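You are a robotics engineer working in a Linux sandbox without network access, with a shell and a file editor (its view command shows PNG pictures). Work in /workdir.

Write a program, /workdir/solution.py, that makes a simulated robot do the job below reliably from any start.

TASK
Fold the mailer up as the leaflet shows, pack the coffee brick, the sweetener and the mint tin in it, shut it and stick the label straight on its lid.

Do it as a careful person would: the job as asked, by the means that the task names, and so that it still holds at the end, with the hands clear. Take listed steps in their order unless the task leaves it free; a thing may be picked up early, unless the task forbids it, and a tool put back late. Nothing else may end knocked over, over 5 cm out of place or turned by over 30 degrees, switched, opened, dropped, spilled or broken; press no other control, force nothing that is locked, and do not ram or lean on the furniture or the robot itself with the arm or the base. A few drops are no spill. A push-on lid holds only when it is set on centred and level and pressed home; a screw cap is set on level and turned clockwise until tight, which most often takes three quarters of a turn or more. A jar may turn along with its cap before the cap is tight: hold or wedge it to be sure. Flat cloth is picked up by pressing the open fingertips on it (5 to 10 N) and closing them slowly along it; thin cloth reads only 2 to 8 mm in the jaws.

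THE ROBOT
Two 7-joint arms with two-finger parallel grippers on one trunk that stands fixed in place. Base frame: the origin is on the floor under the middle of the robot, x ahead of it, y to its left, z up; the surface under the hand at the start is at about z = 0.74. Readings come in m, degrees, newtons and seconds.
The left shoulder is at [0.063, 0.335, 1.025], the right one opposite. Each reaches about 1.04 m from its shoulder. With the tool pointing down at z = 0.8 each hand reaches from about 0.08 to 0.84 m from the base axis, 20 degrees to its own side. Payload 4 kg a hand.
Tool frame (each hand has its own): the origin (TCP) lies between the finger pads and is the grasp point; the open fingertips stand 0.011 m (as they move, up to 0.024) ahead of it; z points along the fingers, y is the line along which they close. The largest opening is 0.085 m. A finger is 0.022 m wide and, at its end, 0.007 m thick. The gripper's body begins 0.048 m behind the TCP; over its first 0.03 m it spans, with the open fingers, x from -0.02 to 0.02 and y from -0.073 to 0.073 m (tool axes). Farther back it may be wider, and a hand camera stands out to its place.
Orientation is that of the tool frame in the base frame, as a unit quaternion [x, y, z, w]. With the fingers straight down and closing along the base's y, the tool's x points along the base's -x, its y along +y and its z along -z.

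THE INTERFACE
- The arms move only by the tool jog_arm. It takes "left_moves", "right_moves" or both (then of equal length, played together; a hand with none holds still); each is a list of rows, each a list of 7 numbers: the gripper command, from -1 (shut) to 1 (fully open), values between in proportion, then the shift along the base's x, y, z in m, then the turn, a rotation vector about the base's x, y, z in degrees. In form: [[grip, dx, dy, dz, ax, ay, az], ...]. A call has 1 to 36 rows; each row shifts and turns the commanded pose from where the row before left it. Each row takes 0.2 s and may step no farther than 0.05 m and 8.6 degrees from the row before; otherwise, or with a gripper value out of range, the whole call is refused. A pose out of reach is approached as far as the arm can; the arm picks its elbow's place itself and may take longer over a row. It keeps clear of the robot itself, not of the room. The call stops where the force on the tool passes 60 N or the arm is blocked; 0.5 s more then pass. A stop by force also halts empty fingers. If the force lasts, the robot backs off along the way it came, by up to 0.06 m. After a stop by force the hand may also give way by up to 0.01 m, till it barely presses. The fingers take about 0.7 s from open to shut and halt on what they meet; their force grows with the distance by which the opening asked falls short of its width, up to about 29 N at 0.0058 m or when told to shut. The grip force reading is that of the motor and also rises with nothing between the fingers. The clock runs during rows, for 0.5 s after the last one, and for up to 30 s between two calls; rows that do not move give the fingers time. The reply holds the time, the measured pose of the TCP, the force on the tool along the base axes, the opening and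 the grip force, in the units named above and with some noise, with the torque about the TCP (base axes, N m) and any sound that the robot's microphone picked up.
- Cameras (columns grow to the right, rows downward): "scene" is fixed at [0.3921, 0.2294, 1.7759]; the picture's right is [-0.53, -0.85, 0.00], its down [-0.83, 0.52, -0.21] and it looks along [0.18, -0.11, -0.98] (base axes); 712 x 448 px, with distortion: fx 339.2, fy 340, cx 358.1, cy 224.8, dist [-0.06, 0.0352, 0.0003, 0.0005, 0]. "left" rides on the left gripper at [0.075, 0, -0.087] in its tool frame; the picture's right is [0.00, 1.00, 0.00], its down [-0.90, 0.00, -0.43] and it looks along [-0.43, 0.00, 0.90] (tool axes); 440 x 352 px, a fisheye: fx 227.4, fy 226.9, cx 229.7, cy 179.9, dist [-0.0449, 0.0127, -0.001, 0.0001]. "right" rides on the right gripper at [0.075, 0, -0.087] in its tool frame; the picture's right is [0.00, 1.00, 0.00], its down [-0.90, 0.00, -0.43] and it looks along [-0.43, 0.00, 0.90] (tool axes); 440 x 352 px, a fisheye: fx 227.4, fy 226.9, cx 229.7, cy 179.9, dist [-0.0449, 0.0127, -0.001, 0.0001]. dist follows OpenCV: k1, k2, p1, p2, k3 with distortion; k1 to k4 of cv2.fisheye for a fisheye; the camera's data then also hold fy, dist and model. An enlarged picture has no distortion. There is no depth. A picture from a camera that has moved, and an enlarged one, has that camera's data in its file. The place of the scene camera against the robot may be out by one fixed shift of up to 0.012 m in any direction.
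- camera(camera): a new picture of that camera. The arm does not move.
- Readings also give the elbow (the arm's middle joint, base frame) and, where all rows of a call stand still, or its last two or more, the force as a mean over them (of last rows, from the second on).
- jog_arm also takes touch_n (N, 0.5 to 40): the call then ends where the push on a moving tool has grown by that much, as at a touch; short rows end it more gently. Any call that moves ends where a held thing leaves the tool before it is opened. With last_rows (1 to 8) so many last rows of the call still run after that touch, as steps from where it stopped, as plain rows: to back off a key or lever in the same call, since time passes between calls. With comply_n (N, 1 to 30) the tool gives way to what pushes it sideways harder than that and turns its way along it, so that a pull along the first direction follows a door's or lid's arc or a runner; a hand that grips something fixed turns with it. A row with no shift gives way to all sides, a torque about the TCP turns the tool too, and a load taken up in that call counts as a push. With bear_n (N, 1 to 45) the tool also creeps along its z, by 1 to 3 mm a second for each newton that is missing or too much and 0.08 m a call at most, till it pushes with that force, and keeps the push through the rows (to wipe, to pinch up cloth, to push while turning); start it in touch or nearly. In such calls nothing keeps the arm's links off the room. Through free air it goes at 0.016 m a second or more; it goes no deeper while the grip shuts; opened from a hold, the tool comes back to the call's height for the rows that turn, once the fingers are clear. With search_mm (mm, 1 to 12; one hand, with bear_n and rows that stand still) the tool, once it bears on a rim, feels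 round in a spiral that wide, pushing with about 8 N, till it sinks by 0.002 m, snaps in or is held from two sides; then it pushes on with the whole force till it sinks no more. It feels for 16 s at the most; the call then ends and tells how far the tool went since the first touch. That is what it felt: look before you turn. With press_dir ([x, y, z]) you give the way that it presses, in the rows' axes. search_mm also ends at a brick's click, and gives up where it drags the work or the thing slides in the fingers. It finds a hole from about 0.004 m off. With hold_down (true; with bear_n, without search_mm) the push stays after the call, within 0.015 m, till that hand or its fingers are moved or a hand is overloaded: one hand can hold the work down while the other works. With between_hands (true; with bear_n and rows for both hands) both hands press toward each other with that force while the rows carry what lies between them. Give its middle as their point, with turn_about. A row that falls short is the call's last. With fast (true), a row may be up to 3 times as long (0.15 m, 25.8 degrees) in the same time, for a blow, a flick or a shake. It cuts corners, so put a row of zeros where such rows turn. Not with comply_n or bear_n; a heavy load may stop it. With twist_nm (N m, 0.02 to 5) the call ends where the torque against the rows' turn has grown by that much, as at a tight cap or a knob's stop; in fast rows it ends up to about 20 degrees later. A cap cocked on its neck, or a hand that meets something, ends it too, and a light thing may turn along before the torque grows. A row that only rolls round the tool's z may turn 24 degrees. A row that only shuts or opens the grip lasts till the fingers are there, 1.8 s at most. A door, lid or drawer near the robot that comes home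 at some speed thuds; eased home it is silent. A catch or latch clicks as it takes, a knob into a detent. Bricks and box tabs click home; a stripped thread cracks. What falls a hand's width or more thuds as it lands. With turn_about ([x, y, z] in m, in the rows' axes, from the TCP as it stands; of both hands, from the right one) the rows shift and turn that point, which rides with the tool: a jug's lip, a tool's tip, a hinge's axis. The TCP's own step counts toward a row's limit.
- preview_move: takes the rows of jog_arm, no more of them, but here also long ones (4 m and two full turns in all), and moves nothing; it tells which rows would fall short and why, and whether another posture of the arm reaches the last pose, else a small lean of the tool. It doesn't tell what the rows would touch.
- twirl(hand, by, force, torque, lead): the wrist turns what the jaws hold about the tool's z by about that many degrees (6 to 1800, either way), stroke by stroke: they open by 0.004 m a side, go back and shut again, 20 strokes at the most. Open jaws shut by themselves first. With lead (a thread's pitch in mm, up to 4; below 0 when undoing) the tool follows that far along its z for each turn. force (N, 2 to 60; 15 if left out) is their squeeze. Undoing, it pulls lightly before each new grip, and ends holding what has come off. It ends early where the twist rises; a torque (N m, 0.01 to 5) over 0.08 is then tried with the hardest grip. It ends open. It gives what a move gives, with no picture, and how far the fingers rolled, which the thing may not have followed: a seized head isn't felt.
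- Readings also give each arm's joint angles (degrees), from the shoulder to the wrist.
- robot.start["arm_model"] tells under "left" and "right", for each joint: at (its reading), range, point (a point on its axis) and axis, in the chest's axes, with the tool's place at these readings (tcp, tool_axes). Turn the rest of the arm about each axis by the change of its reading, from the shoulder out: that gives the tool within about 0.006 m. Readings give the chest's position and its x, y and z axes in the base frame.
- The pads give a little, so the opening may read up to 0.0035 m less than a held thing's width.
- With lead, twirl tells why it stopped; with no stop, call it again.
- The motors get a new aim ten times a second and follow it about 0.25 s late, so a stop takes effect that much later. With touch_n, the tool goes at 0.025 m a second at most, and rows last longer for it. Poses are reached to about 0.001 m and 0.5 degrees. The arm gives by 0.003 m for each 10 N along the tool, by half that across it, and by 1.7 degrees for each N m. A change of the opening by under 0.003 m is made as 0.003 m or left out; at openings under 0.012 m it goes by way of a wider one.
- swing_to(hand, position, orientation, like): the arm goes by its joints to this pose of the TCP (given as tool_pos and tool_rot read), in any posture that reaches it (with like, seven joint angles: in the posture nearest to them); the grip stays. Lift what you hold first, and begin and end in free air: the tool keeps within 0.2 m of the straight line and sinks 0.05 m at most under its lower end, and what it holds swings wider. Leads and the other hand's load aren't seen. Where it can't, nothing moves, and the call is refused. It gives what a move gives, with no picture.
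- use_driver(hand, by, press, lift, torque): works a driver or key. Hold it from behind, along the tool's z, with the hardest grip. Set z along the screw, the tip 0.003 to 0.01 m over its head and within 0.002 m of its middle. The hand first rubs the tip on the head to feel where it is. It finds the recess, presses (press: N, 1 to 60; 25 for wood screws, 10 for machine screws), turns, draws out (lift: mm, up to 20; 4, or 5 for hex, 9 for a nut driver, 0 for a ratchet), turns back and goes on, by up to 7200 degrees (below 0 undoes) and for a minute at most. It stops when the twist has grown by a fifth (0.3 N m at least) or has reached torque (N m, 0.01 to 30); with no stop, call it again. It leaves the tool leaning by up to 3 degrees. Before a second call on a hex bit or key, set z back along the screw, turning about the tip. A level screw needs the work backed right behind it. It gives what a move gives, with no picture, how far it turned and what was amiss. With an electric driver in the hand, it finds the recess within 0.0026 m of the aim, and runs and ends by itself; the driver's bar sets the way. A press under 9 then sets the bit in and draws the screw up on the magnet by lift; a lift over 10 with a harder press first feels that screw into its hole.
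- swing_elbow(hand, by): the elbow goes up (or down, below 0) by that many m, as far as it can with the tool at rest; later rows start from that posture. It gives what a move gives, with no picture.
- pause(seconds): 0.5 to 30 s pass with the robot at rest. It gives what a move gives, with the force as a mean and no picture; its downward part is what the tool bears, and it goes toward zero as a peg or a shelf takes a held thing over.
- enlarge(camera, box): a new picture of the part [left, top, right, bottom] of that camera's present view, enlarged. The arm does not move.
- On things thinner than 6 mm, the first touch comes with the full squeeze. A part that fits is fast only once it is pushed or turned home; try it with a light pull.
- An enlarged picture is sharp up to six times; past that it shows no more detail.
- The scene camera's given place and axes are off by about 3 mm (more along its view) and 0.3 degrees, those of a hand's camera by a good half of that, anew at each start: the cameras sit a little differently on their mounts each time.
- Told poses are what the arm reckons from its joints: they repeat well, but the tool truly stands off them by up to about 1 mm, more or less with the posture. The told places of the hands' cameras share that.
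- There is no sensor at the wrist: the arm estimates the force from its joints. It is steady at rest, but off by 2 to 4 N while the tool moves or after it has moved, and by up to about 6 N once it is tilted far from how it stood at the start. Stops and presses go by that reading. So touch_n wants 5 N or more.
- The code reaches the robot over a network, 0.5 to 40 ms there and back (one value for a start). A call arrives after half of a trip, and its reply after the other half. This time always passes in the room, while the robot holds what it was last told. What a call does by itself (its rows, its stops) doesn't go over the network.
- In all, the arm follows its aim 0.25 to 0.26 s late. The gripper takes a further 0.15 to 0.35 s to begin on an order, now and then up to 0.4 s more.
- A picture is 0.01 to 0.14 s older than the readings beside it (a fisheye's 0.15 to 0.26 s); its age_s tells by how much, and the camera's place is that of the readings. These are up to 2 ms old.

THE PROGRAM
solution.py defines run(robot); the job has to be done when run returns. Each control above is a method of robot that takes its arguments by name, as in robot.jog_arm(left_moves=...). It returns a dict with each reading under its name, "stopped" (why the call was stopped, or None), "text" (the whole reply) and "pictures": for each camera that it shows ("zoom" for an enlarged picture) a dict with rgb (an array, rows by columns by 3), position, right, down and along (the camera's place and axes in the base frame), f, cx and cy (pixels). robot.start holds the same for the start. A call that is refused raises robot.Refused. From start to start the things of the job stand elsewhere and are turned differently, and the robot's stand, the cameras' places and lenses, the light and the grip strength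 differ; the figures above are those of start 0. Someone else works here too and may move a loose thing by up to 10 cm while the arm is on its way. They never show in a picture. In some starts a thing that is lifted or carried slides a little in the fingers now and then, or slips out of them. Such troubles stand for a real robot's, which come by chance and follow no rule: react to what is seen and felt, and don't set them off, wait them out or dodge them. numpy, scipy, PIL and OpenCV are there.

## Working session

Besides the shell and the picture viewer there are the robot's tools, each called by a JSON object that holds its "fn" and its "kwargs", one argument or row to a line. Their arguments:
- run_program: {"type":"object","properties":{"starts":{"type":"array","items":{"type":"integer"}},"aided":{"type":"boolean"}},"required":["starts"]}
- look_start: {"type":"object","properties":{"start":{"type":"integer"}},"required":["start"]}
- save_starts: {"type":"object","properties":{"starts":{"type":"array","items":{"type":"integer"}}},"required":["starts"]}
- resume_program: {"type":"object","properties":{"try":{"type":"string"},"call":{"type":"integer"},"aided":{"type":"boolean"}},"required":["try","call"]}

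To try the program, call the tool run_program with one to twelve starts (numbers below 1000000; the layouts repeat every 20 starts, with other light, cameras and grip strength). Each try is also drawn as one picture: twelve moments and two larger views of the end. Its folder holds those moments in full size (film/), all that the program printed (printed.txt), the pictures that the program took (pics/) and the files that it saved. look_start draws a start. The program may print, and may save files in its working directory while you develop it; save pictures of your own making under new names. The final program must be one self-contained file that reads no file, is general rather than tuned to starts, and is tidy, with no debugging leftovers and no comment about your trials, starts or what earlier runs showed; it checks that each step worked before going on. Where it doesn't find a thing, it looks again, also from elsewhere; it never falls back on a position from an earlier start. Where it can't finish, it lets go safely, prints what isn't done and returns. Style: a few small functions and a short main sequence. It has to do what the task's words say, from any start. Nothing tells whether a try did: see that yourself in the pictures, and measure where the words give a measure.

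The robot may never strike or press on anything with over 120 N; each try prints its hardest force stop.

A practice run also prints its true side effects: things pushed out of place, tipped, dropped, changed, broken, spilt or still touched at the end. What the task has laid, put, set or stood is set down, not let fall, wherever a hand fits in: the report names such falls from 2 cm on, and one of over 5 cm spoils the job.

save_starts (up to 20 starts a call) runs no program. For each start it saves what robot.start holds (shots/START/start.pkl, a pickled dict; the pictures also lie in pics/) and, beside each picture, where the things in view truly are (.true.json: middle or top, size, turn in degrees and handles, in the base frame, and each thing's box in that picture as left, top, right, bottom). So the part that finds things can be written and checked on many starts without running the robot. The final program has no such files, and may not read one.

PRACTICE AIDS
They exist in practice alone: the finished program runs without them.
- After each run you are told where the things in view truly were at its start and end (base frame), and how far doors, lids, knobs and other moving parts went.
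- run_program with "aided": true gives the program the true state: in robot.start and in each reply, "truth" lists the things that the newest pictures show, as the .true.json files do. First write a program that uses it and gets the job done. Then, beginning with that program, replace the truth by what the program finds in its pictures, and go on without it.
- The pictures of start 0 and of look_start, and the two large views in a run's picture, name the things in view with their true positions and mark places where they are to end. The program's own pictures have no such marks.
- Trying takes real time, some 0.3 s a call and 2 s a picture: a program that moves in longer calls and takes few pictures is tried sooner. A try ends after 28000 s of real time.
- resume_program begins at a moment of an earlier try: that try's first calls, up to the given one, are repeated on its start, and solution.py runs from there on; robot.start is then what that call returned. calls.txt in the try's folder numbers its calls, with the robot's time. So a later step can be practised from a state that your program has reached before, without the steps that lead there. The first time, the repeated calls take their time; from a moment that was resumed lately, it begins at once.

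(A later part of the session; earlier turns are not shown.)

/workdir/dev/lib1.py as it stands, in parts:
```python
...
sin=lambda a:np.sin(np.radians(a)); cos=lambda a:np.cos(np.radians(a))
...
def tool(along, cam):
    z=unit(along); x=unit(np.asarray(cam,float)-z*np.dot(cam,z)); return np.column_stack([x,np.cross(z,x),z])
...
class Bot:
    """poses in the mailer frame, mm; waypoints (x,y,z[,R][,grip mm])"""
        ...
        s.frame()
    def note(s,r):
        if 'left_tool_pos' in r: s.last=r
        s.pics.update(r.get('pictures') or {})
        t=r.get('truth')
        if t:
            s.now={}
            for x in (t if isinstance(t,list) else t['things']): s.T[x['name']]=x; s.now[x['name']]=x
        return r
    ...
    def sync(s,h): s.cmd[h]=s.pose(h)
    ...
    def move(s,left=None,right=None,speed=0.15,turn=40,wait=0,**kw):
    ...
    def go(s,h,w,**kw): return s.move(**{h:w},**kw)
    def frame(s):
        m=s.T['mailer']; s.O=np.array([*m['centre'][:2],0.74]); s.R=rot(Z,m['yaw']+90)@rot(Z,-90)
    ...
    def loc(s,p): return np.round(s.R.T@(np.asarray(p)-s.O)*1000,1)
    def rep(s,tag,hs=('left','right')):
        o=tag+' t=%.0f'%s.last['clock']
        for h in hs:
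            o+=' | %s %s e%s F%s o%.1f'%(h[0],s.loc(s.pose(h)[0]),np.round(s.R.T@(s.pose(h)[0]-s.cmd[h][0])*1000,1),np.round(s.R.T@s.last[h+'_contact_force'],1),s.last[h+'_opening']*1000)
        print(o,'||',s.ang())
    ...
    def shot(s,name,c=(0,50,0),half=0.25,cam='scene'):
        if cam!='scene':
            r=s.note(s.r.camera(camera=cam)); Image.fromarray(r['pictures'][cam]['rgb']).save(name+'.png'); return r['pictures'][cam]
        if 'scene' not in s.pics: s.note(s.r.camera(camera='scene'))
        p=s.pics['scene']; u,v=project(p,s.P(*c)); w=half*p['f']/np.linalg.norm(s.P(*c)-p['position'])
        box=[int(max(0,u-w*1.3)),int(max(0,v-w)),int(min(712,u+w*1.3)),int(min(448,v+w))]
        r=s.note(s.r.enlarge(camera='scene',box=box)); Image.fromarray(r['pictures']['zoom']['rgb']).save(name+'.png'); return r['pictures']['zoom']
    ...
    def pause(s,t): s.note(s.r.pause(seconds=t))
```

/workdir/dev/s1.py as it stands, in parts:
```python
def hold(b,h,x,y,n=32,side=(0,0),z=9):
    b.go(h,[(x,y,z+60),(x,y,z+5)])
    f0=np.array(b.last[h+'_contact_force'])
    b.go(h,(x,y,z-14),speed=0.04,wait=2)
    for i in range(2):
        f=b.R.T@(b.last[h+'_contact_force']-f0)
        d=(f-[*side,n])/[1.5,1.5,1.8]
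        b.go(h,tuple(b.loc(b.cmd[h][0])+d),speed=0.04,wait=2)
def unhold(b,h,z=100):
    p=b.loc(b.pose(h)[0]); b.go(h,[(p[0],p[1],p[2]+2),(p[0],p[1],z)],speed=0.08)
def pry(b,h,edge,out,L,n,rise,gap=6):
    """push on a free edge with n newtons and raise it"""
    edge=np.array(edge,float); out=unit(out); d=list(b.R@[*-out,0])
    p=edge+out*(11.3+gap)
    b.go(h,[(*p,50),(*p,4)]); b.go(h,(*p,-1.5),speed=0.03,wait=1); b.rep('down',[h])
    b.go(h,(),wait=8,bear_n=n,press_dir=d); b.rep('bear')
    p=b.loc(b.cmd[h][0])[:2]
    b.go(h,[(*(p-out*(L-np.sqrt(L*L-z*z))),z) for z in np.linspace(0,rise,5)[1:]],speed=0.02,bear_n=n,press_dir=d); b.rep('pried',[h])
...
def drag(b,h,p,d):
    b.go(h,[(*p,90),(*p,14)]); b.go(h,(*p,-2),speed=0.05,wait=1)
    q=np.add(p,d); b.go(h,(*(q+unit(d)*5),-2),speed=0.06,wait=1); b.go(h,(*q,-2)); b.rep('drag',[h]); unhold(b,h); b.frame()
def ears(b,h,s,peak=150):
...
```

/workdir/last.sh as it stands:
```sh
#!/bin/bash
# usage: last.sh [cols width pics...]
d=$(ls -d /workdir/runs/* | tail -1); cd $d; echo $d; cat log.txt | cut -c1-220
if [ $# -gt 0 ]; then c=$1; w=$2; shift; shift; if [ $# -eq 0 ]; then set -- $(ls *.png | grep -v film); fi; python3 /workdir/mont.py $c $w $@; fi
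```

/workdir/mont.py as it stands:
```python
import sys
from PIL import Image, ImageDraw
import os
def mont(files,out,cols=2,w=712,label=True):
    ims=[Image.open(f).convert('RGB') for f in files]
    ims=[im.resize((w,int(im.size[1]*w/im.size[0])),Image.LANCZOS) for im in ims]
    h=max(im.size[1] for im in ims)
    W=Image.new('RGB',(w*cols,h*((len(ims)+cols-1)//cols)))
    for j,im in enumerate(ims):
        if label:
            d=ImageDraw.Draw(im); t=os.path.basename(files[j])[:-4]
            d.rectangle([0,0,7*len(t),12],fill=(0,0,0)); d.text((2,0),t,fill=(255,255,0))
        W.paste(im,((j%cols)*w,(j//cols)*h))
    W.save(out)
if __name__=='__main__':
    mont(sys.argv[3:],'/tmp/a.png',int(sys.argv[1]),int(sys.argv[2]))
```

{"fn": "resume_program", "kwargs": {
  "try": "023_start2",
  "call": 78,
  "aided": true
}}

```text
start 2: the program ran to its end; ended at 269 s after 47 calls; force stops 0; side effects: parcel is still touched; picture: runs/024_start2/film.png
truly, at the start (base frame, m): mailer middle [0.445, -0.063, 0.741], turned -80.0 degrees; coffee brick middle [0.381, 0.233, 0.751], turned -73.0 degrees; mailer inside top [0.449, -0.063, 0.743], turned -80.0 degrees; sweetener middle [0.478, 0.256, 0.75], turned 18.0 degrees; mint tin middle [0.58, 0.189, 0.75], turned -108.0 degrees; label middle [0.611, -0.319, 0.815], turned -100.0 degrees; mailer right outer wall middle [0.469, -0.199, 0.741], turned to 0.0 degrees (shut 90.0, open 0.0); mailer right wall top middle [0.476, -0.236, 0.741], turned to 0.0 degrees (shut 90.0, open 0.0); mailer right back ear middle [0.566, -0.174, 0.741], turned to 0.0 degrees (shut 90.0, open 0.0); mailer right inner wall middle [0.483, -0.273, 0.741], turned to 0.0 degrees (shut 90.0, open 0.0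); mailer right front ear middle [0.37, -0.209, 0.741], turned to -0.0 degrees (shut 90.0, open 0.0); label feeder middle [0.646, -0.325, 0.777], turned -100.0 degrees; mailer left back ear middle [0.52, 0.082, 0.741], turned to 0.0 degrees (shut 90.0, open 0.0); mailer left inner wall middle [0.407, 0.146, 0.741], turned to 0.0 degrees (shut 90.0, open 0.0); mailer back wall middle [0.544, -0.045, 0.741], turned to -0.0 degrees (shut 90.0, open 0.0); mailer left lid wing middle [0.622, 0.089, 0.741], turned to 0.0 degrees (shut 90.0, open 0.0)
truly, at the end (base frame, m): mailer middle [0.46, -0.063, 0.741], turned -82.0 degrees; coffee brick middle [0.383, 0.24, 0.751], turned -73.0 degrees; mailer inside top [0.464, -0.062, 0.743], turned -82.0 degrees; sweetener middle [0.478, 0.256, 0.75], turned 18.0 degrees; mint tin middle [0.58, 0.189, 0.75], turned -108.0 degrees; label middle [0.611, -0.319, 0.815], turned -100.0 degrees; mailer front wall middle [0.384, -0.073, 0.774], turned to 72.6 degrees (shut 90.0, open 0.0); mailer back wall middle [0.534, -0.053, 0.775], turned to 75.8 degrees (shut 90.0, open 0.0); mailer right back ear middle [0.52, -0.162, 0.781], turned to 77.9 degrees (shut 90.0, open 0.0); mailer right outer wall middle [0.479, -0.2, 0.742], turned to 0.3 degrees (shut 90.0, open 0.0); mailer left inner wall middle [0.432, 0.148, 0.742], turned to -0.0 degrees (shut 90.0, open 0.0); mailer left back ear middle [0.492, 0.049, 0.781], turned to 77.8 degrees (shut 90.0, open 0.0); mailer left front ear middle [0.398, 0.037, 0.782], turned to 76.2 degrees (shut 90.0, open 0.0); mailer left lid wing middle [0.544, 0.067, 0.872], turned to 0.3 degrees (shut 90.0, open 0.0); mailer left wall top middle [0.437, 0.111, 0.742], turned to 0.5 degrees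 (shut 90.0, open 0.0); mailer right front ear middle [0.401, -0.202, 0.773], turned to -0.9 degrees (shut 90.0, open 0.0)
truly, parts that move: mailer right outer wall turns from 90 (shut) to 0 (open) degrees: 0 at the start, -0.2 to 0.4 on the way, 0.3 at the end; mailer right wall top turns from 90 (shut) to 0 (open) degrees: 0 at the start, 0 to 1.1 on the way, 0.6 at the end; mailer right back ear turns from 90 (shut) to 0 (open) degrees: 0 at the start, -1.1 to 134.5 on the way, 77.9 at the end; mailer right inner wall turns from 90 (shut) to 0 (open) degrees: 0 at the start, 0 to 0.9 on the way, 0.9 at the end; mailer right front ear turns from 90 (shut) to 0 (open) degrees: -0 at the start, -12.2 to 19 on the way, -0.9 at the end; mailer left back ear turns from 90 (shut) to 0 (open) degrees: 0 at the start, -6.8 to 133.7 on the way, 77.8 at the end; mailer left inner wall turns from 90 (shut) to 0 (open) degrees: 0 at the start, 0 to 0 on the way, -0 at the end; mailer back wall turns from 90 (shut) to 0 (open) degrees: -0 at the start, -0.1 to 106.7 on the way, 75.8 at the end
```

```bash
cd /workdir; ./last.sh 2 600
```

```text
/workdir/runs/024_start2
back t=177 | l [-162.6   19.6  134. ] e[0. 0. 0.] F[2. 2. 1.] o0.0 | r [ 33.1  65.7 300.3] e[-0.8  0.5 -0.5] F[-0.2  0.3 -0.2] o84.8 || [0. 0.] -89.0 0 bw=79 fw=87 lfe=-12 tf=-2
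drag t=187 | l [ 3.2 71.1  8.7] e[ 3.2  1.1 10.7] F[ 1.1  0.6 16.6] o0.0 || [ 6.  59.9] -91.0 0 bw=74 fw=86 lfe=-12 rfe=-12
ear90 t=199 | r [114.5 -23.1  21.5] e[-0.5 -0.1 -0.5] F[ 2.7 -1.8  1.6] o85.2 || [-0.  1.] -91.0 0 bw=74 fw=92 lfe=-12 rfe=19
ear t=206 | r [ 65.7 -34.3  21.6] e[-1.   0.4 -0.4] F[-0.   0.3  0.6] o84.8 || [-2.1  3. ] -89.0 0 bw=74 fw=87 lfe=-12 rfe=3
rest t=210 | r [189.   -9.6 110. ] e[-1.   0.4 -0. ] F[-0.8  0.3  0.8] o84.8 || [-1.1  4. ] -89.0 0 bw=74 fw=87 lfe=-12 rfe=2
ear90 t=214 | r [120.8  27.4  22.5] e[5.8 4.4 0.5] F[9.7 7.  0.4] o85.2 || [-2.1  3. ] -89.0 0 bw=95 fw=82 lfe=-12 rbe=25
ear t=222 | r [66.5 34.2 21.8] e[-0.2 -0.5 -0.2] F[4.5 0.4 1.2] o85.2 || [-9.1  7.8] -85.0 0 bw=71 fw=74 lfe=-12 rbe=134 rlw=81
rest t=226 | r [189.4  10.5 109.8] e[-0.6  0.5 -0.2] F[-0.2 -0.1 -0.5] o84.8 || [-8.1  7.9] -85.0 0 bw=72 fw=70 lfe=-12 rbe=78
ear90 t=242 | l [-114.1  -23.8   23.3] e[ 0.9 -0.8  1.3] F[1.5 1.4 0.3] o0.0 || [13.3  2.9] -82.0 0 bw=71 fw=73 lfe=73 rbe=78
ear t=250 | l [-66.  -35.5  23.2] e[ 0.6 -0.7  1.2] F[-0.9  1.6  0.3] o0.0 || [13.3  2.9] -82.0 0 bw=71 fw=71 lfe=131 rbe=78
rest t=254 | l [-189.2  -10.5  110.9] e[ 0.8 -0.5  0.9] F[1.  2.3 1.1] o0.0 || [13.3  2.9] -82.0 0 bw=71 fw=73 lfe=76 rbe=78
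ear90 t=258 | l [-115.7   22.1   22.3] e[-0.7 -0.9  0.3] F[-0.4  1.1 -0.1] o0.0 || [13.3  2.9] -82.0 0 bw=81 fw=73 lbe=72 lfe=76 rbe=78
ear t=266 | l [-66.3  33.8  23.1] e[ 0.4 -1.   1.1] F[-1.   0.2  0.7] o0.0 || [13.3  2.9] -82.0 0 bw=76 fw=73 lbe=134 lfe=94 rbe=78
rest t=269 | l [-190.2    9.3  111. ] e[-0.2 -0.7  1. ] F[0.5 1.5 0.3] o0.0 || [13.3  2.9] -82.0 0 bw=76 fw=73 lbe=78 lfe=76 rbe=78
```

View /tmp/a.png

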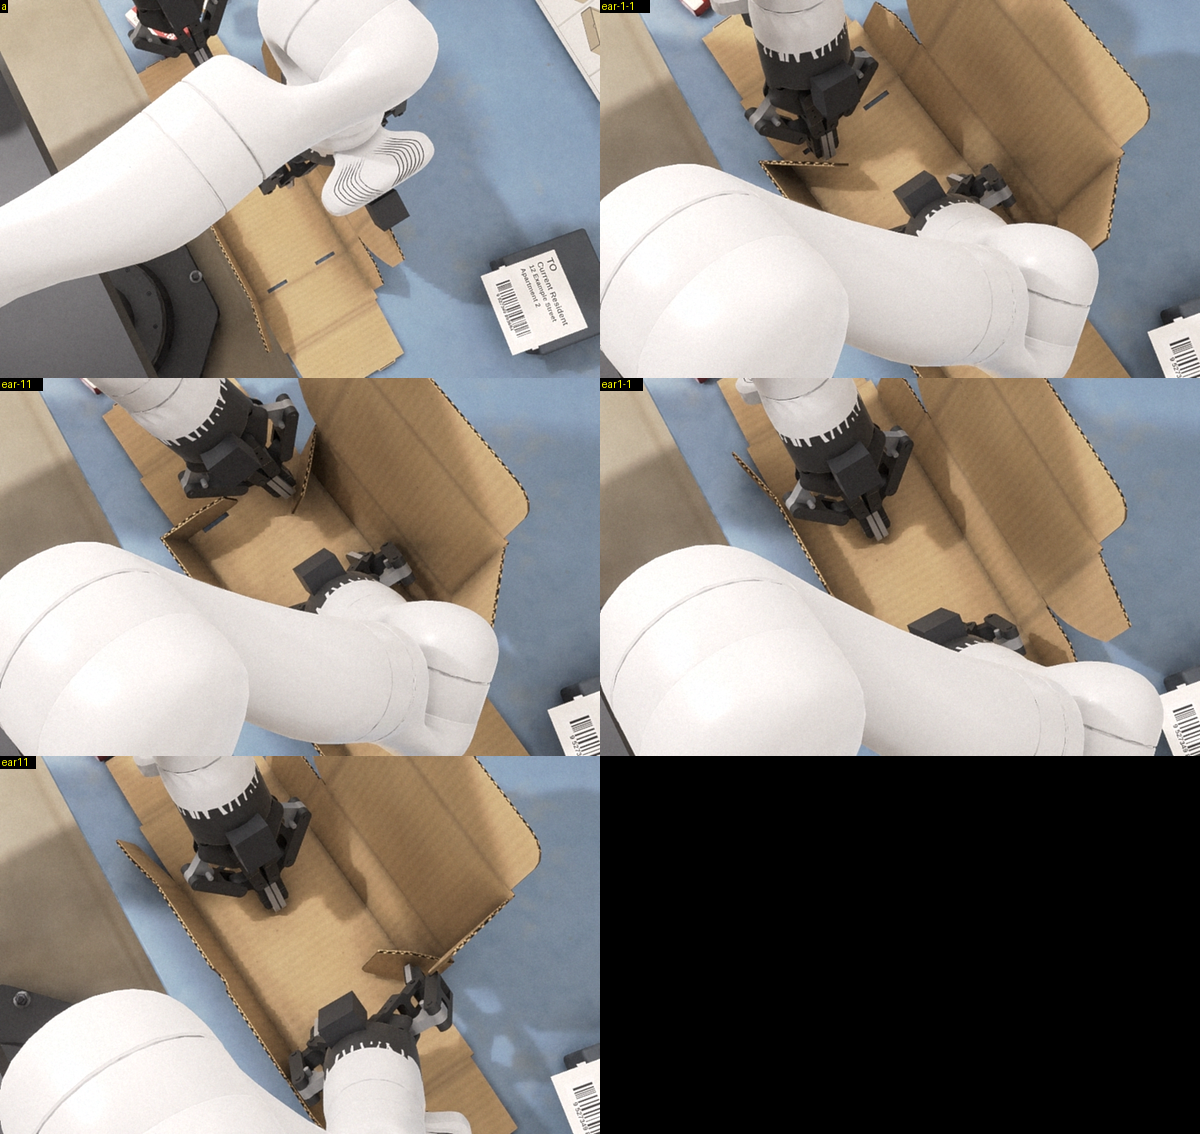

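```bash
cd /workdir; cat >> dev/s1.py <<'EOF'
def side_up(b,h,s):
    b.go(h,(s*265,0,110,tool((0,0,-1),(s,0,0)),0))
    pry(b,h,(s*246,0),(s,0),143,8,90)
    p=b.loc(b.cmd[h][0]); b.go(h,[(p[0]-s*25,0,100),(s*150,0,110),(s*114,0,110)],speed=0.06); b.rep('up',[h]); b.pause(3)
    b.go(h,[(s*240,0,110)]); b.sync(h); b.shot('up%d'%s,c=(s*60,0,30),half=0.17); b.rep('rest',[h])
def side_roll(b,h,s):
    R=tool((0,0,-1),(0,-1,0)); w=56; o=w/2+6.3
    b.go(h,(s*270,0,110,R,w))
    for x,z in ((150,110),(104,110),(75,105),(55,92),(46,75),(48,58),(55,42),(62,30)):
        b.go(h,(s*(x+o),0,z-6),speed=0.06); b.shot('r',c=(s*60,0,30),half=0.17); b.rep('roll',[h])
    b.shot('roll%d'%s,c=(s*60,0,30),half=0.17)
    b.go(h,(s*100,0,28,30),speed=0.06); b.rep('half',[h])
    b.go(h,(0,),wait=3); b.shot('pinch%d'%s,c=(s*60,0,30),half=0.17); b.rep('pinch',[h])
    b.go(h,(50,),wait=2); b.go(h,(s*100,0,150));  b.go(h,(s*200,0,200)); b.shot('done%d'%s,c=(s*60,0,30),half=0.17); b.rep('done',[h])
EOF
cat > dev/e4.py <<'EOF'
def run(robot):
    b=Bot(robot); h='right'
    RP=lambda psi:tool((-0.0,-cos(psi),-sin(psi)),(1,0,0)); R0=198.5
    b.go(h,[(30,66.5+R0*cos(a)+35*cos(psi),1.2+R0*sin(a)+35*sin(psi),RP(psi)) for a,psi in ((135,115),(120,110),(105,100),(90,90))],speed=0.1)
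    b.go(h,(85,),wait=2); b.go(h,(30,66,300)); b.sync(h); unhold(b,'left',150); b.sync('left'); b.shot('a'); b.frame(); b.rep('back')
    b.move(left=(-40,0,150),right=(200,-40,200,tool((-0.45,0,-1),(1,0,0)),0))
    drag(b,'left',(0,0),(0,70))
    hold(b,'left',-40,0)
    ears(b,'right',1)
    side_up(b,'right',1)
    side_roll(b,'right',1)
EOF
cat dev/lib1.py dev/s1.py dev/e4.py > solution.py
```

```text
(no output)
```

{"fn": "resume_program", "kwargs": {
  "try": "023_start2",
  "call": 78,
  "aided": true
}}

```text
start 2: the program ran to its end; ended at 269 s after 62 calls; force stops 0; side effects: parcel is still touched; picture: runs/025_start2/film.png
truly, at the start (base frame, m): mailer middle [0.445, -0.063, 0.741], turned -80.0 degrees; coffee brick middle [0.381, 0.233, 0.751], turned -73.0 degrees; mailer inside top [0.449, -0.063, 0.743], turned -80.0 degrees; sweetener middle [0.478, 0.256, 0.75], turned 18.0 degrees; mint tin middle [0.58, 0.189, 0.75], turned -108.0 degrees; label middle [0.611, -0.319, 0.815], turned -100.0 degrees; mailer right outer wall middle [0.469, -0.199, 0.741], turned to 0.0 degrees (shut 90.0, open 0.0); mailer right wall top middle [0.476, -0.236, 0.741], turned to 0.0 degrees (shut 90.0, open 0.0); mailer right back ear middle [0.566, -0.174, 0.741], turned to 0.0 degrees (shut 90.0, open 0.0); mailer right inner wall middle [0.483, -0.273, 0.741], turned to 0.0 degrees (shut 90.0, open 0.0); mailer right front ear middle [0.37, -0.209, 0.741], turned to -0.0 degrees (shut 90.0, open 0.0); label feeder middle [0.646, -0.325, 0.777], turned -100.0 degrees; mailer left back ear middle [0.52, 0.082, 0.741], turned to 0.0 degrees (shut 90.0, open 0.0); mailer left inner wall middle [0.407, 0.146, 0.741],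 turned to 0.0 degrees (shut 90.0, open 0.0); mailer back wall middle [0.544, -0.045, 0.741], turned to -0.0 degrees (shut 90.0, open 0.0); mailer left lid wing middle [0.622, 0.089, 0.741], turned to 0.0 degrees (shut 90.0, open 0.0)
truly, at the end (base frame, m): mailer middle [0.453, -0.056, 0.741], turned -90.0 degrees; coffee brick middle [0.382, 0.239, 0.751], turned -74.0 degrees; mailer inside top [0.457, -0.056, 0.743], turned -90.0 degrees; sweetener middle [0.478, 0.256, 0.75], turned 18.0 degrees; mint tin middle [0.58, 0.189, 0.75], turned -108.0 degrees; label middle [0.611, -0.319, 0.815], turned -100.0 degrees; mailer front wall middle [0.382, -0.057, 0.775], turned to 81.4 degrees (shut 90.0, open 0.0); mailer left outer wall middle [0.452, 0.082, 0.742], turned to 0.2 degrees (shut 90.0, open 0.0); mailer back wall middle [0.527, -0.056, 0.775], turned to 77.9 degrees (shut 90.0, open 0.0); mailer left front ear middle [0.375, 0.073, 0.773], turned to -12.2 degrees (shut 90.0, open 0.0); mailer left back ear middle [0.526, 0.074, 0.774], turned to -0.9 degrees (shut 90.0, open 0.0); mailer left wall top middle [0.452, 0.12, 0.742], turned to 0.5 degrees (shut 90.0, open 0.0); mailer lid middle [0.548, -0.056, 0.872], turned to -0.1 degrees (shut 90.0, open 0.0); mailer right lid wing middle [0.549, -0.174, 0.874], turned to 0.1 degrees (shut 90.0, open 0.0); mailer left lid wing middle [0.547, 0.062, 0.873], turned to 0.3 degrees (shut 90.0, open 0.0); mailer right front ear middle [0.412, -0.158, 0.779], turned to 86.0 degrees (shut 90.0, open 0.0)
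truly, parts that move: mailer right outer wall turns from 90 (shut) to 0 (open) degrees: 0 at the start, 0 to 46.8 on the way, 20.8 at the end; mailer right wall top turns from 90 (shut) to 0 (open) degrees: 0 at the start, 0 to 71.7 on the way, 37.7 at the end; mailer right back ear turns from 90 (shut) to 0 (open) degrees: 0 at the start, -1 to 140 on the way, 80.3 at the end; mailer right inner wall turns from 90 (shut) to 0 (open) degrees: 0 at the start, 0 to 13.9 on the way, 0.1 at the end; mailer right front ear turns from 90 (shut) to 0 (open) degrees: -0 at the start, -12.2 to 147 on the way, 86 at the end; mailer left back ear turns from 90 (shut) to 0 (open) degrees: 0 at the start, -6.8 to 0 on the way, -0.9 at the end; mailer left inner wall turns from 90 (shut) to 0 (open) degrees: 0 at the start, 0 to 0 on the way, -0 at the end; mailer back wall turns from 90 (shut) to 0 (open) degrees: -0 at the start, -0 to 90 on the way, 77.9 at the end
```

```bash
cd /workdir; ./last.sh 2 600 up1.png roll1.png pinch1.png done1.png
```

```text
/workdir/runs/025_start2
back t=177 | l [-163.2   19.5  134.3] e[0. 0. 0.] F[1.8 2.2 0.9] o0.0 | r [ 33.   65.9 300. ] e[-0.7  0.9 -0.4] F[-0.5  0.7  0.1] o84.8 || [0. 0.] -89.0 0 bw=79 lfe=-12 tf=-2
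drag t=186 | l [ 2.7 70.9  8.5] e[ 2.7  0.9 10.5] F[-1.5 -1.2 20.4] o0.0 || [ 6.1 61.9] -90.0 0 bw=74 fw=86 lfe=-12 rfe=-12
ear90 t=198 | r [114.4 -23.2  22. ] e[-0.6 -0.2  0. ] F[ 1.6 -0.   1.5] o0.0 || [-1.  1.] -90.0 0 bw=73 fw=90 lfe=-12 rfe=84
ear t=205 | r [ 65.8 -34.7  22.2] e[-0.9  0.   0.2] F[ 1.   0.7 -0.2] o0.0 || [-1.  1.] -90.0 0 bw=73 fw=82 lfe=-12 rfe=147
rest t=209 | r [189.4 -10.1 110.7] e[-0.6 -0.1  0.7] F[0.1 0.8 1.6] o0.0 || [-1.  1.] -90.0 0 bw=73 fw=82 lfe=-12 rfe=86
ear90 t=213 | r [114.   22.5  22.6] e[-1.  -0.5  0.6] F[ 1.7 -0.4  1.1] o0.0 || [-2.  2.] -90.0 0 bw=86 fw=82 lfe=-12 rbe=85 rfe=86
ear t=221 | r [65.8 34.2 22.5] e[-0.8 -0.5  0.5] F[ 2.3 -0.9  2.1] o0.0 || [-2.  2.] -90.0 0 bw=79 fw=82 lfe=-12 rbe=140 rfe=110
rest t=224 | r [189.7  10.2 110.5] e[-0.3  0.2  0.5] F[0.5 0.2 1.4] o0.0 || [-2.  2.] -90.0 0 bw=78 fw=81 lfe=-12 rbe=82
down t=228 | r [262.1  -0.3   0.3] e[-1.2 -0.3  1.8] F[ 0.7 -0.3  4.1] o0.0 || [-2.  2.] -90.0 0 bw=78 fw=81 lfe=-12
bear t=231 | l [-42.1   0.7   8.6] e[ 2.6  5.4 18.5] F[-2.9  0.4 33.4] o0.0 | r [255.2   0.4   0.4] e[0. 0. 0.] F[ 7.9 -1.7  5.3] o0.0 || [-2.  2.] -90.0 0 bw=78 fw=81 lfe=-12
pried t=236 | r [215.7  -0.   89. ] e[0. 0. 0.] F[ 3.8 -0.1  0.9] o0.0 || [-2.  2.] -90.0 0 bw=78 fw=81 lfe=-12 riw=14 row=22 rwt=24
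up t=239 | r [113.5  -0.9 109.7] e[-0.5 -0.9 -0.3] F[ 1.3 -0.6  2. ] o0.0 || [-2.  2.] -90.0 0 bw=78 fw=81 lfe=-12 rbe=82 rfe=86 riw=13 row=47 rwt=71
rest t=244 | r [239.4  -0.9 109.7] e[0. 0. 0.] F[-1.1 -0.2 -0.2] o0.0 || [-2.  2.] -90.0 0 bw=78 fw=81 lfe=-12 rwt=38
roll t=250 | r [183.8   1.1 103.6] e[-0.5  1.1 -0.4] F[ 2.  -1.   0.9] o56.0 || [-2.  2.] -90.0 0 bw=78 fw=81 lfe=-12 row=21 rwt=38
roll t=251 | r [137.7   1.1 103.4] e[-0.6  1.1 -0.6] F[0.5 0.4 0.1] o56.0 || [-2.  2.] -90.0 0 bw=78 fw=81 lfe=-12 rbe=82 rfe=86 rwt=38
roll t=253 | r [109.    1.5  98.2] e[-0.3  1.5 -0.8] F[ 0.9 -0.3  1.1] o56.0 || [-2.  2.] -90.0 0 bw=78 fw=81 lfe=-12 rbe=82 rfe=86 rwt=38
roll t=254 | r [89.2  1.  85.7] e[-0.1  1.  -0.3] F[-0.1 -0.2 -0.1] o56.0 || [-2.  2.] -90.0 0 bw=78 fw=81 lfe=-12 rbe=82 rfe=86 row=21
roll t=256 | r [80.   0.6 68.3] e[-0.3  0.6 -0.7] F[ 0.1 -1.3  0.8] o56.0 || [-2.  2.] -90.0 0 bw=78 fw=81 lfe=-12 rbe=82 rfe=86 row=21 rwt=38
roll t=257 | r [82.2  1.5 51.2] e[-0.1  1.5 -0.8] F[1.  0.3 1.1] o56.0 || [-2.  2.] -90.0 0 bw=78 fw=81 lfe=-12 rbe=82 rfe=86 row=21 rwt=38
roll t=259 | r [89.   1.1 35.6] e[-0.3  1.1 -0.4] F[ 0.5 -0.5  1.3] o56.0 || [-2.  2.] -90.0 0 bw=78 fw=81 lfe=-12 rbe=82 rfe=86 row=21 rwt=38
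roll t=260 | r [96.4  0.9 23.5] e[ 0.1  0.9 -0.5] F[0.1 0.8 0.6] o56.0 || [-2.  2.] -90.0 0 bw=78 fw=81 lfe=-12 rbe=82 rfe=86 row=21 rwt=38
half t=262 | r [99.8  1.2 27.2] e[-0.2  1.2 -0.8] F[ 0.   0.  -0.8] o30.0 || [-2.  2.] -90.0 0 bw=78 fw=81 lfe=-12 rbe=82 rfe=86 row=21 rwt=38
pinch t=264 | r [99.6  0.8 27.4] e[-0.4  0.8 -0.6] F[-0.3  0.1 -0.2] o3.2 || [-2.  2.] -90.0 0 bw=78 fw=81 lfe=-12 rbe=82 rfe=88 row=21 rwt=38
done t=269 | r [200.2   1.3 199.8] e[ 0.2  1.3 -0.2] F[ 0.4 -0.8 -0.3] o50.4 || [-2.  2.] -90.0 0 bw=78 fw=81 lfe=-12 rfe=86
```

View /tmp/a.png

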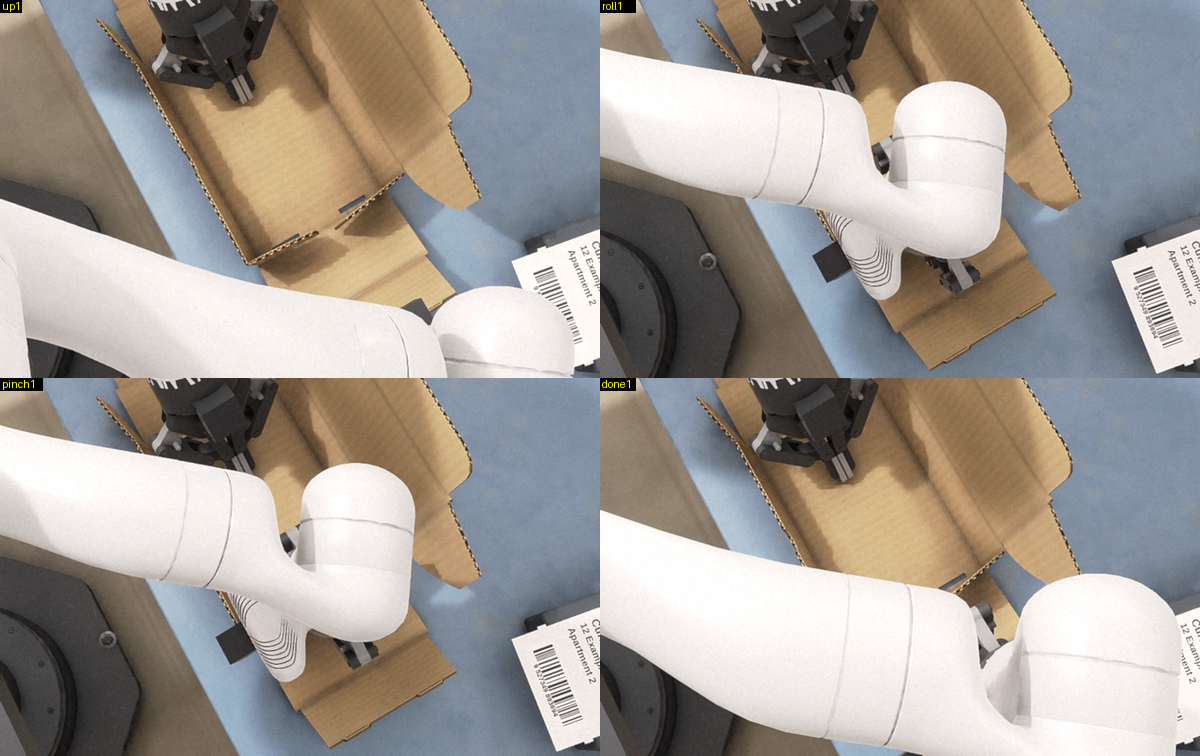

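```bash
cd /workdir; sed -n '100,145p' runs/025_start2/calls.txt | cut -c1-150
```

```text
100 208.6 s jog_arm
101 210.9 s jog_arm
102 213.2 s jog_arm
103 215.3 s jog_arm
104 220.8 s pause
105 220.9 s enlarge
106 224.2 s jog_arm
107 225.7 s jog_arm
108 227.4 s jog_arm
109 228.3 s jog_arm
110 230.6 s jog_arm
111 236.3 s jog_arm
112 238.9 s jog_arm
113 242.4 s pause
114 243.9 s jog_arm
115 243.9 s enlarge
116 247.3 s jog_arm
117 249.5 s jog_arm
118 249.6 s enlarge
119 251.3 s jog_arm
120 251.3 s enlarge
121 252.9 s jog_arm
122 252.9 s enlarge
123 254.5 s jog_arm
124 254.5 s enlarge
125 255.8 s jog_arm
126 255.8 s enlarge
127 257.2 s jog_arm
128 257.3 s enlarge
129 258.6 s jog_arm
130 258.6 s enlarge
131 260.0 s jog_arm
132 260.0 s enlarge
133 260.5 s enlarge
134 262.1 s jog_arm
135 264.0 s jog_arm
136 264.0 s enlarge
137 266.1 s jog_arm
138 267.7 s jog_arm
139 269.0 s jog_arm
140 269.0 s enlarge
```

```bash
cd /workdir; python3 - <<'EOF'
s=open('dev/s1.py').read()
s=s[:s.index('def side_up')]
s+='''def side_up(b,h,s):
    b.go(h,(s*265,0,110,tool((0,0,-1),(s,0,0)),0))
    pry(b,h,(s*246,0),(s,0),143,8,70)
    p=b.loc(b.cmd[h][0]); b.go(h,[(p[0]-s*15,0,65),(s*195,0,45),(s*175,0,40)],speed=0.06); b.rep('up',[h])
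    b.go(h,[(s*150,0,40)],speed=0.06); b.rep('up',[h])
    b.go(h,[(s*115,0,45)],speed=0.06); b.pause(8); b.shot('up%d'%s,c=(s*60,0,30),half=0.17); b.rep('up',[h]); 
    b.go(h,[(s*210,0,45),(s*230,0,100)]); b.sync(h); b.shot('rest%d'%s,c=(s*60,0,30),half=0.17); b.rep('rest',[h])
def side_roll(b,h,s):
    R=tool((0,0,-1),(0,-1,0)); w=60; o=w/2+6.3
    b.go(h,(s*230,0,100,R,w))
    for x,z in ((180,75),(135,80),(103,88),(80,85),(60,72),(56,52),(61,35)):
        b.go(h,(s*(x+o),0,z-5),speed=0.06); b.shot('r',c=(s*60,0,30),half=0.17); b.rep('roll',[h])
    b.shot('roll%d'%s,c=(s*60,0,30),half=0.17)
    b.go(h,(s*100,0,22,30),speed=0.06); b.shot('r',c=(s*60,0,30),half=0.17); b.rep('half',[h])
    b.go(h,(0,),wait=3); b.shot('pinch%d'%s,c=(s*60,0,30),half=0.17); b.rep('pinch',[h])
    b.go(h,(50,),wait=2); b.go(h,(s*100,0,150));  b.go(h,(s*250,-50,200)); b.shot('done%d'%s,c=(s*60,0,30),half=0.17); b.rep('done',[h])
'''
open('dev/s1.py','w').write(s)
s=open('dev/lib1.py').read()
s=s.replace("    def note(s,r):\n","    def note(s,r):\n        s.n=getattr(s,'n',-1)+1\n").replace("o=tag+' t=%.0f'%s.last['clock']","o=tag+' #%d t=%.0f'%(s.n,s.last['clock'])")
open('dev/lib1.py','w').write(s)
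EOF
cat > dev/e4.py <<'EOF'
def run(robot):
    b=Bot(robot); h='right'
    side_up(b,'right',1)
    side_roll(b,'right',1)
EOF
cat dev/lib1.py dev/s1.py dev/e4.py > solution.py
```

```text
(no output)
```

{"fn": "resume_program", "kwargs": {
  "try": "025_start2",
  "call": 106,
  "aided": true
}}

```text
start 2: the program ran to its end; ended at 274 s after 37 calls; force stops 0; side effects: parcel is still touched; picture: runs/026_start2/film.png
truly, at the start (base frame, m): mailer middle [0.445, -0.063, 0.741], turned -80.0 degrees; coffee brick middle [0.381, 0.233, 0.751], turned -73.0 degrees; mailer inside top [0.449, -0.063, 0.743], turned -80.0 degrees; sweetener middle [0.478, 0.256, 0.75], turned 18.0 degrees; mint tin middle [0.58, 0.189, 0.75], turned -108.0 degrees; label middle [0.611, -0.319, 0.815], turned -100.0 degrees; mailer right outer wall middle [0.469, -0.199, 0.741], turned to 0.0 degrees (shut 90.0, open 0.0); mailer right wall top middle [0.476, -0.236, 0.741], turned to 0.0 degrees (shut 90.0, open 0.0); mailer right back ear middle [0.566, -0.174, 0.741], turned to 0.0 degrees (shut 90.0, open 0.0); mailer right inner wall middle [0.483, -0.273, 0.741], turned to 0.0 degrees (shut 90.0, open 0.0); mailer right front ear middle [0.37, -0.209, 0.741], turned to -0.0 degrees (shut 90.0, open 0.0); label feeder middle [0.646, -0.325, 0.777], turned -100.0 degrees; mailer left back ear middle [0.52, 0.082, 0.741], turned to 0.0 degrees (shut 90.0, open 0.0); mailer left inner wall middle [0.407, 0.146, 0.741], turned to 0.0 degrees (shut 90.0, open 0.0); mailer back wall middle [0.544, -0.045, 0.741], turned to -0.0 degrees (shut 90.0, open 0.0); mailer left lid wing middle [0.622, 0.089, 0.741], turned to 0.0 degrees (shut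 90.0, open 0.0)
truly, at the end (base frame, m): mailer middle [0.453, -0.056, 0.741], turned -90.0 degrees; coffee brick middle [0.382, 0.239, 0.751], turned -74.0 degrees; mailer inside top [0.457, -0.056, 0.743], turned -90.0 degrees; sweetener middle [0.478, 0.256, 0.75], turned 18.0 degrees; mint tin middle [0.58, 0.189, 0.75], turned -108.0 degrees; label middle [0.611, -0.319, 0.815], turned -100.0 degrees; mailer front wall middle [0.382, -0.057, 0.775], turned to 81.4 degrees (shut 90.0, open 0.0); mailer left outer wall middle [0.452, 0.082, 0.742], turned to 0.2 degrees (shut 90.0, open 0.0); mailer back wall middle [0.527, -0.056, 0.775], turned to 77.8 degrees (shut 90.0, open 0.0); mailer left front ear middle [0.375, 0.073, 0.773], turned to -12.2 degrees (shut 90.0, open 0.0); mailer left back ear middle [0.526, 0.074, 0.774], turned to -0.9 degrees (shut 90.0, open 0.0); mailer left wall top middle [0.452, 0.12, 0.742], turned to 0.5 degrees (shut 90.0, open 0.0); mailer lid middle [0.548, -0.056, 0.872], turned to -0.1 degrees (shut 90.0, open 0.0); mailer left lid wing middle [0.548, 0.062, 0.873], turned to 0.3 degrees (shut 90.0, open 0.0); mailer right front ear middle [0.412, -0.158, 0.779], turned to 86.0 degrees (shut 90.0, open 0.0); mailer left inner wall middle [0.452, 0.157, 0.742], turned to -0.0 degrees (shut 90.0, open 0.0)
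truly, parts that move: mailer right outer wall turns from 90 (shut) to 0 (open) degrees: 0 at the start, 0 to 13.9 on the way, 0 at the end; mailer right wall top turns from 90 (shut) to 0 (open) degrees: 0 at the start, 0 to 123.8 on the way, 71.9 at the end; mailer right back ear turns from 90 (shut) to 0 (open) degrees: 0 at the start, -1 to 140 on the way, 81.6 at the end; mailer right inner wall turns from 90 (shut) to 0 (open) degrees: 0 at the start, 0 to 30.5 on the way, 13.5 at the end; mailer right front ear turns from 90 (shut) to 0 (open) degrees: -0 at the start, -12.2 to 147 on the way, 86 at the end; mailer left back ear turns from 90 (shut) to 0 (open) degrees: 0 at the start, -6.8 to 0 on the way, -0.9 at the end; mailer left inner wall turns from 90 (shut) to 0 (open) degrees: 0 at the start, 0 to 0 on the way, -0 at the end; mailer back wall turns from 90 (shut) to 0 (open) degrees: -0 at the start, -0 to 90 on the way, 77.8 at the end
```

```bash
cd /workdir; ./last.sh 2 600 up1.png roll1.png pinch1.png done1.png
```

```text
/workdir/runs/026_start2
down #3 t=228 | r [262.8  -0.3   0.5] e[-0.5 -0.3  2. ] F[ 1.2 -0.8  8.6] o0.0 || [0. 0.] -90.0 0 bw=78 fw=81 lfe=-12
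bear #4 t=231 | l [-40.   -1.3   8.4] e[ 0.1 -0.   0. ] F[-3.   0.4 33.4] o0.0 | r [257.1   0.3   0.5] e[0. 0. 0.] F[ 6.9 -0.8  7.2] o0.0 || [0. 0.] -90.0 0 bw=78 fw=81 lfe=-12
pried #5 t=235 | r [234.8   0.1  68.1] e[0. 0. 0.] F[4.2 1.8 0.6] o0.0 || [0. 0.] -90.0 0 bw=78 fw=81 lfe=-12 rbe=82 riw=15 row=14 rwt=17
up #6 t=237 | r [173.8  -0.9  39.4] e[-1.2 -0.9 -0.6] F[ 3.5 -0.8  1.2] o0.0 || [0. 0.] -90.0 0 bw=78 fw=81 lfe=-12 rbe=82 rfe=86 riw=30 row=3 rwt=80
up #7 t=238 | r [148.4  -1.   39.2] e[-1.6 -1.  -0.8] F[ 2.4 -0.6  0.3] o0.0 || [0. 0.] -90.0 0 bw=78 fw=81 lfe=-12 rbe=82 rfe=86 riw=26 row=5 rwt=112
up #11 t=248 | r [112.7  -1.3  44.6] e[-2.3 -1.3 -0.4] F[ 1.  -0.6  1.6] o0.0 || [0. 0.] -90.0 0 bw=78 fw=81 lfe=-12 rbe=83 rfe=86 riw=25 rwt=123
rest #13 t=250 | r [228.3  -0.9  99.1] e[0. 0. 0.] F[ 0.2  0.4 -0.4] o0.0 || [0. 0.] -90.0 0 bw=78 fw=81 lfe=-12 riw=14 rwt=72
roll #16 t=255 | r [214.9   0.2  70.5] e[-1.4  0.2  0.5] F[0.  0.4 0.2] o60.4 || [0. 0.] -90.0 0 bw=78 fw=81 lfe=-12 rbe=82 riw=14 rwt=72
roll #18 t=256 | r [169.8   0.4  75. ] e[-1.5  0.4  0. ] F[ 0.5 -0.2  0.6] o60.4 || [0. 0.] -90.0 0 bw=78 fw=81 lfe=-12 rbe=82 rfe=86 riw=14 rwt=72
roll #20 t=258 | r [137.3   0.1  83.4] e[-2.   0.1  0.4] F[0.1 1.  0.8] o60.4 || [0. 0.] -90.0 0 bw=78 fw=81 lfe=-12 rbe=82 rfe=86 riw=14 rwt=72
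roll #22 t=260 | r [114.6   0.2  80.2] e[-1.7  0.2  0.2] F[ 1.5 -0.1 -0.6] o60.4 || [0. 0.] -90.0 0 bw=78 fw=81 lfe=-12 rbe=82 rfe=86 riw=14 rwt=72
roll #24 t=261 | r [94.6  0.3 67.3] e[-1.7  0.3  0.3] F[ 0.3 -0.5  0.4] o60.4 || [0. 0.] -90.0 0 bw=78 fw=81 lfe=-12 rbe=82 rfe=86 riw=14
roll #26 t=262 | r [91.   0.6 47.4] e[-1.3  0.6  0.4] F[-0.1 -0.1  1.4] o60.4 || [0. 0.] -90.0 0 bw=78 fw=81 lfe=-12 rbe=82 rfe=86 riw=14 rwt=72
roll #28 t=264 | r [96.   0.6 30.3] e[-1.3  0.6  0.3] F[-0.7 -0.3  1.2] o60.4 || [0. 0.] -90.0 0 bw=78 fw=81 lfe=-12 rbe=82 rfe=86 riw=14 rwt=72
half #31 t=266 | r [98.2  0.2 22.4] e[-1.8  0.2  0.4] F[ 0.1 -1.   2.6] o30.4 || [0. 0.] -90.0 0 bw=78 fw=81 lfe=-12 rbe=82 rfe=86 riw=14 rwt=72
pinch #33 t=268 | r [98.9  1.1 22.6] e[-1.1  1.1  0.6] F[-0.  -0.1  2.5] o3.2 || [0. 0.] -90.0 0 bw=78 fw=81 lfe=-12 rbe=91 rfe=91 riw=14 rwt=72
done #37 t=274 | r [248.5 -50.1 200.3] e[-1.5 -0.1  0.3] F[ 0.5 -0.1  0. ] o49.6 || [0. 0.] -90.0 0 bw=78 fw=81 lfe=-12 rfe=86
```

View /tmp/a.png

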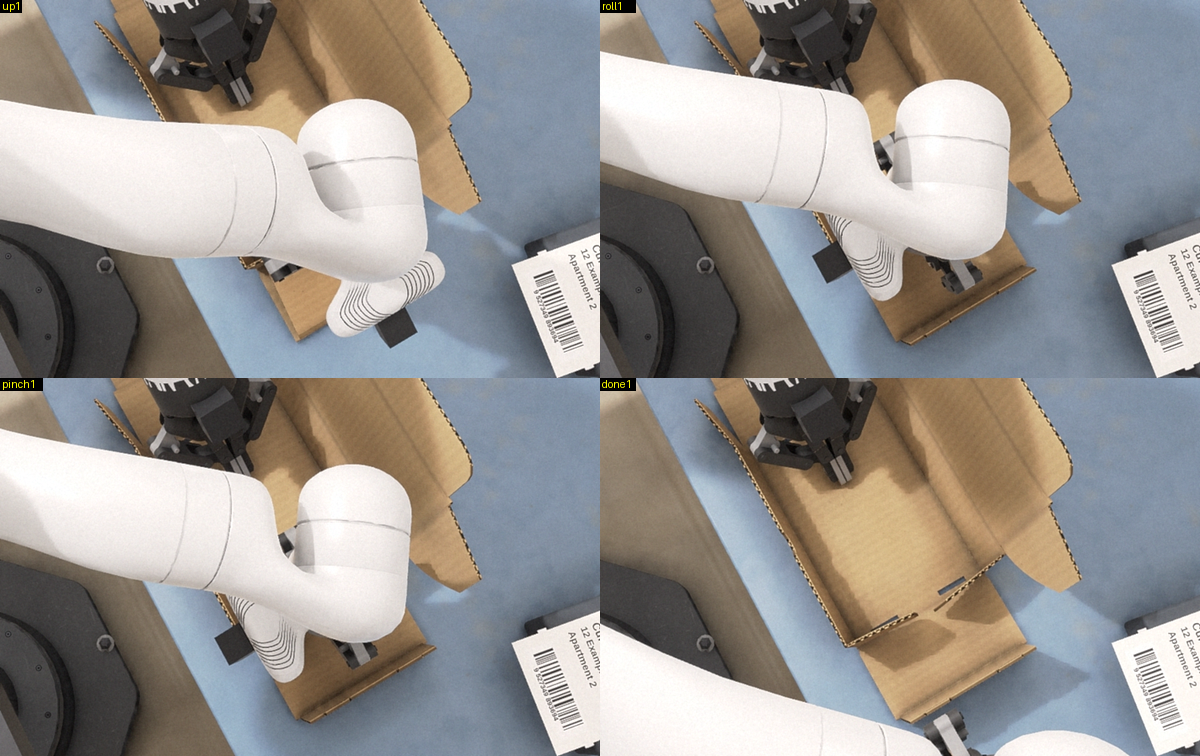

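```bash
cd /workdir; python3 - <<'EOF'
s=open('dev/s1.py').read()
s=s[:s.index('def side_up')]
s+='''def side_crease(b,h,s):
    b.go(h,(s*265,0,110,tool((0,0,-1),(s,0,0)),0))
    pry(b,h,(s*246,0),(s,0),143,8,70)
    p=b.loc(b.cmd[h][0]); b.go(h,[(p[0]-s*15,0,65),(s*195,0,45),(s*175,0,40),(s*150,0,40),(s*130,0,40)],speed=0.06); b.pause(3); b.rep('creased',[h])
    b.go(h,[(s*200,0,45)]); b.sync(h)
def side_up(b,h,s):
    pry(b,h,(s*178,0),(s,0),72,10,48,gap=10)
    p=b.loc(b.cmd[h][0]); b.go(h,[(p[0]-s*15,0,50),(s*115,0,50)],speed=0.06); b.pause(8); b.shot('up%d'%s,c=(s*60,0,30),half=0.17); b.rep('up',[h]); 
    b.go(h,[(s*190,0,50)]); b.sync(h); b.go(h,(s*230,0,120)); b.shot('rest%d'%s,c=(s*60,0,30),half=0.17); b.rep('rest',[h])
def side_roll(b,h,s):
    w=56
    def at(beta,r,off,lean,g=w):
        u=np.array([cos(beta),sin(beta)]); n=np.array([-sin(beta),cos(beta)]); c=np.array([103.2,1.2])+r*u+off*n+np.array([-cos(lean),sin(lean)])*g/2
        return (s*c[0],0,c[1],tool((-s*sin(lean),0,-cos(lean)),(0,-1,0)),g)
    b.go(h,at(50,110,-12,45))
    for a in ((50,70,-12,45),(50,55,-10,45),(70,52,-2,28),(88,50,-2,10),(88,35,-2,0),(88,20,-2,0)):
        b.go(h,at(*a),speed=0.06); b.shot('r%d_%d'%a[:2],c=(s*60,0,30),half=0.17); b.rep('roll',[h])
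    b.go(h,at(90,20,-2,0,30),speed=0.06); b.shot('r',c=(s*60,0,30),half=0.17); b.rep('half',[h])
    b.go(h,(s*100,0,15,0),wait=3); b.shot('pinch%d'%s,c=(s*60,0,30),half=0.17); b.rep('pinch',[h])
    b.go(h,(50,),wait=2); b.go(h,(s*100,0,150));  b.go(h,(s*250,-50,200)); b.shot('done%d'%s,c=(s*60,0,30),half=0.17); b.rep('done',[h])
'''
open('dev/s1.py','w').write(s)
EOF
cat > dev/e4.py <<'EOF'
def run(robot):
    b=Bot(robot); h='right'
    side_up(b,'right',1)
    side_roll(b,'right',1)
EOF
cat dev/lib1.py dev/s1.py dev/e4.py > solution.py; sed -n '107,122p' runs/026_start2/calls.txt
```

```text
107 225.7 s jog_arm
108 227.4 s jog_arm
109 228.3 s jog_arm
110 230.6 s jog_arm
111 235.2 s jog_arm
112 237.1 s jog_arm
113 238.2 s jog_arm
114 239.3 s jog_arm
115 247.9 s pause
116 247.9 s camera
117 248.0 s enlarge
118 250.1 s jog_arm
119 250.1 s enlarge
120 253.5 s jog_arm
121 254.6 s jog_arm
122 254.6 s enlarge
```

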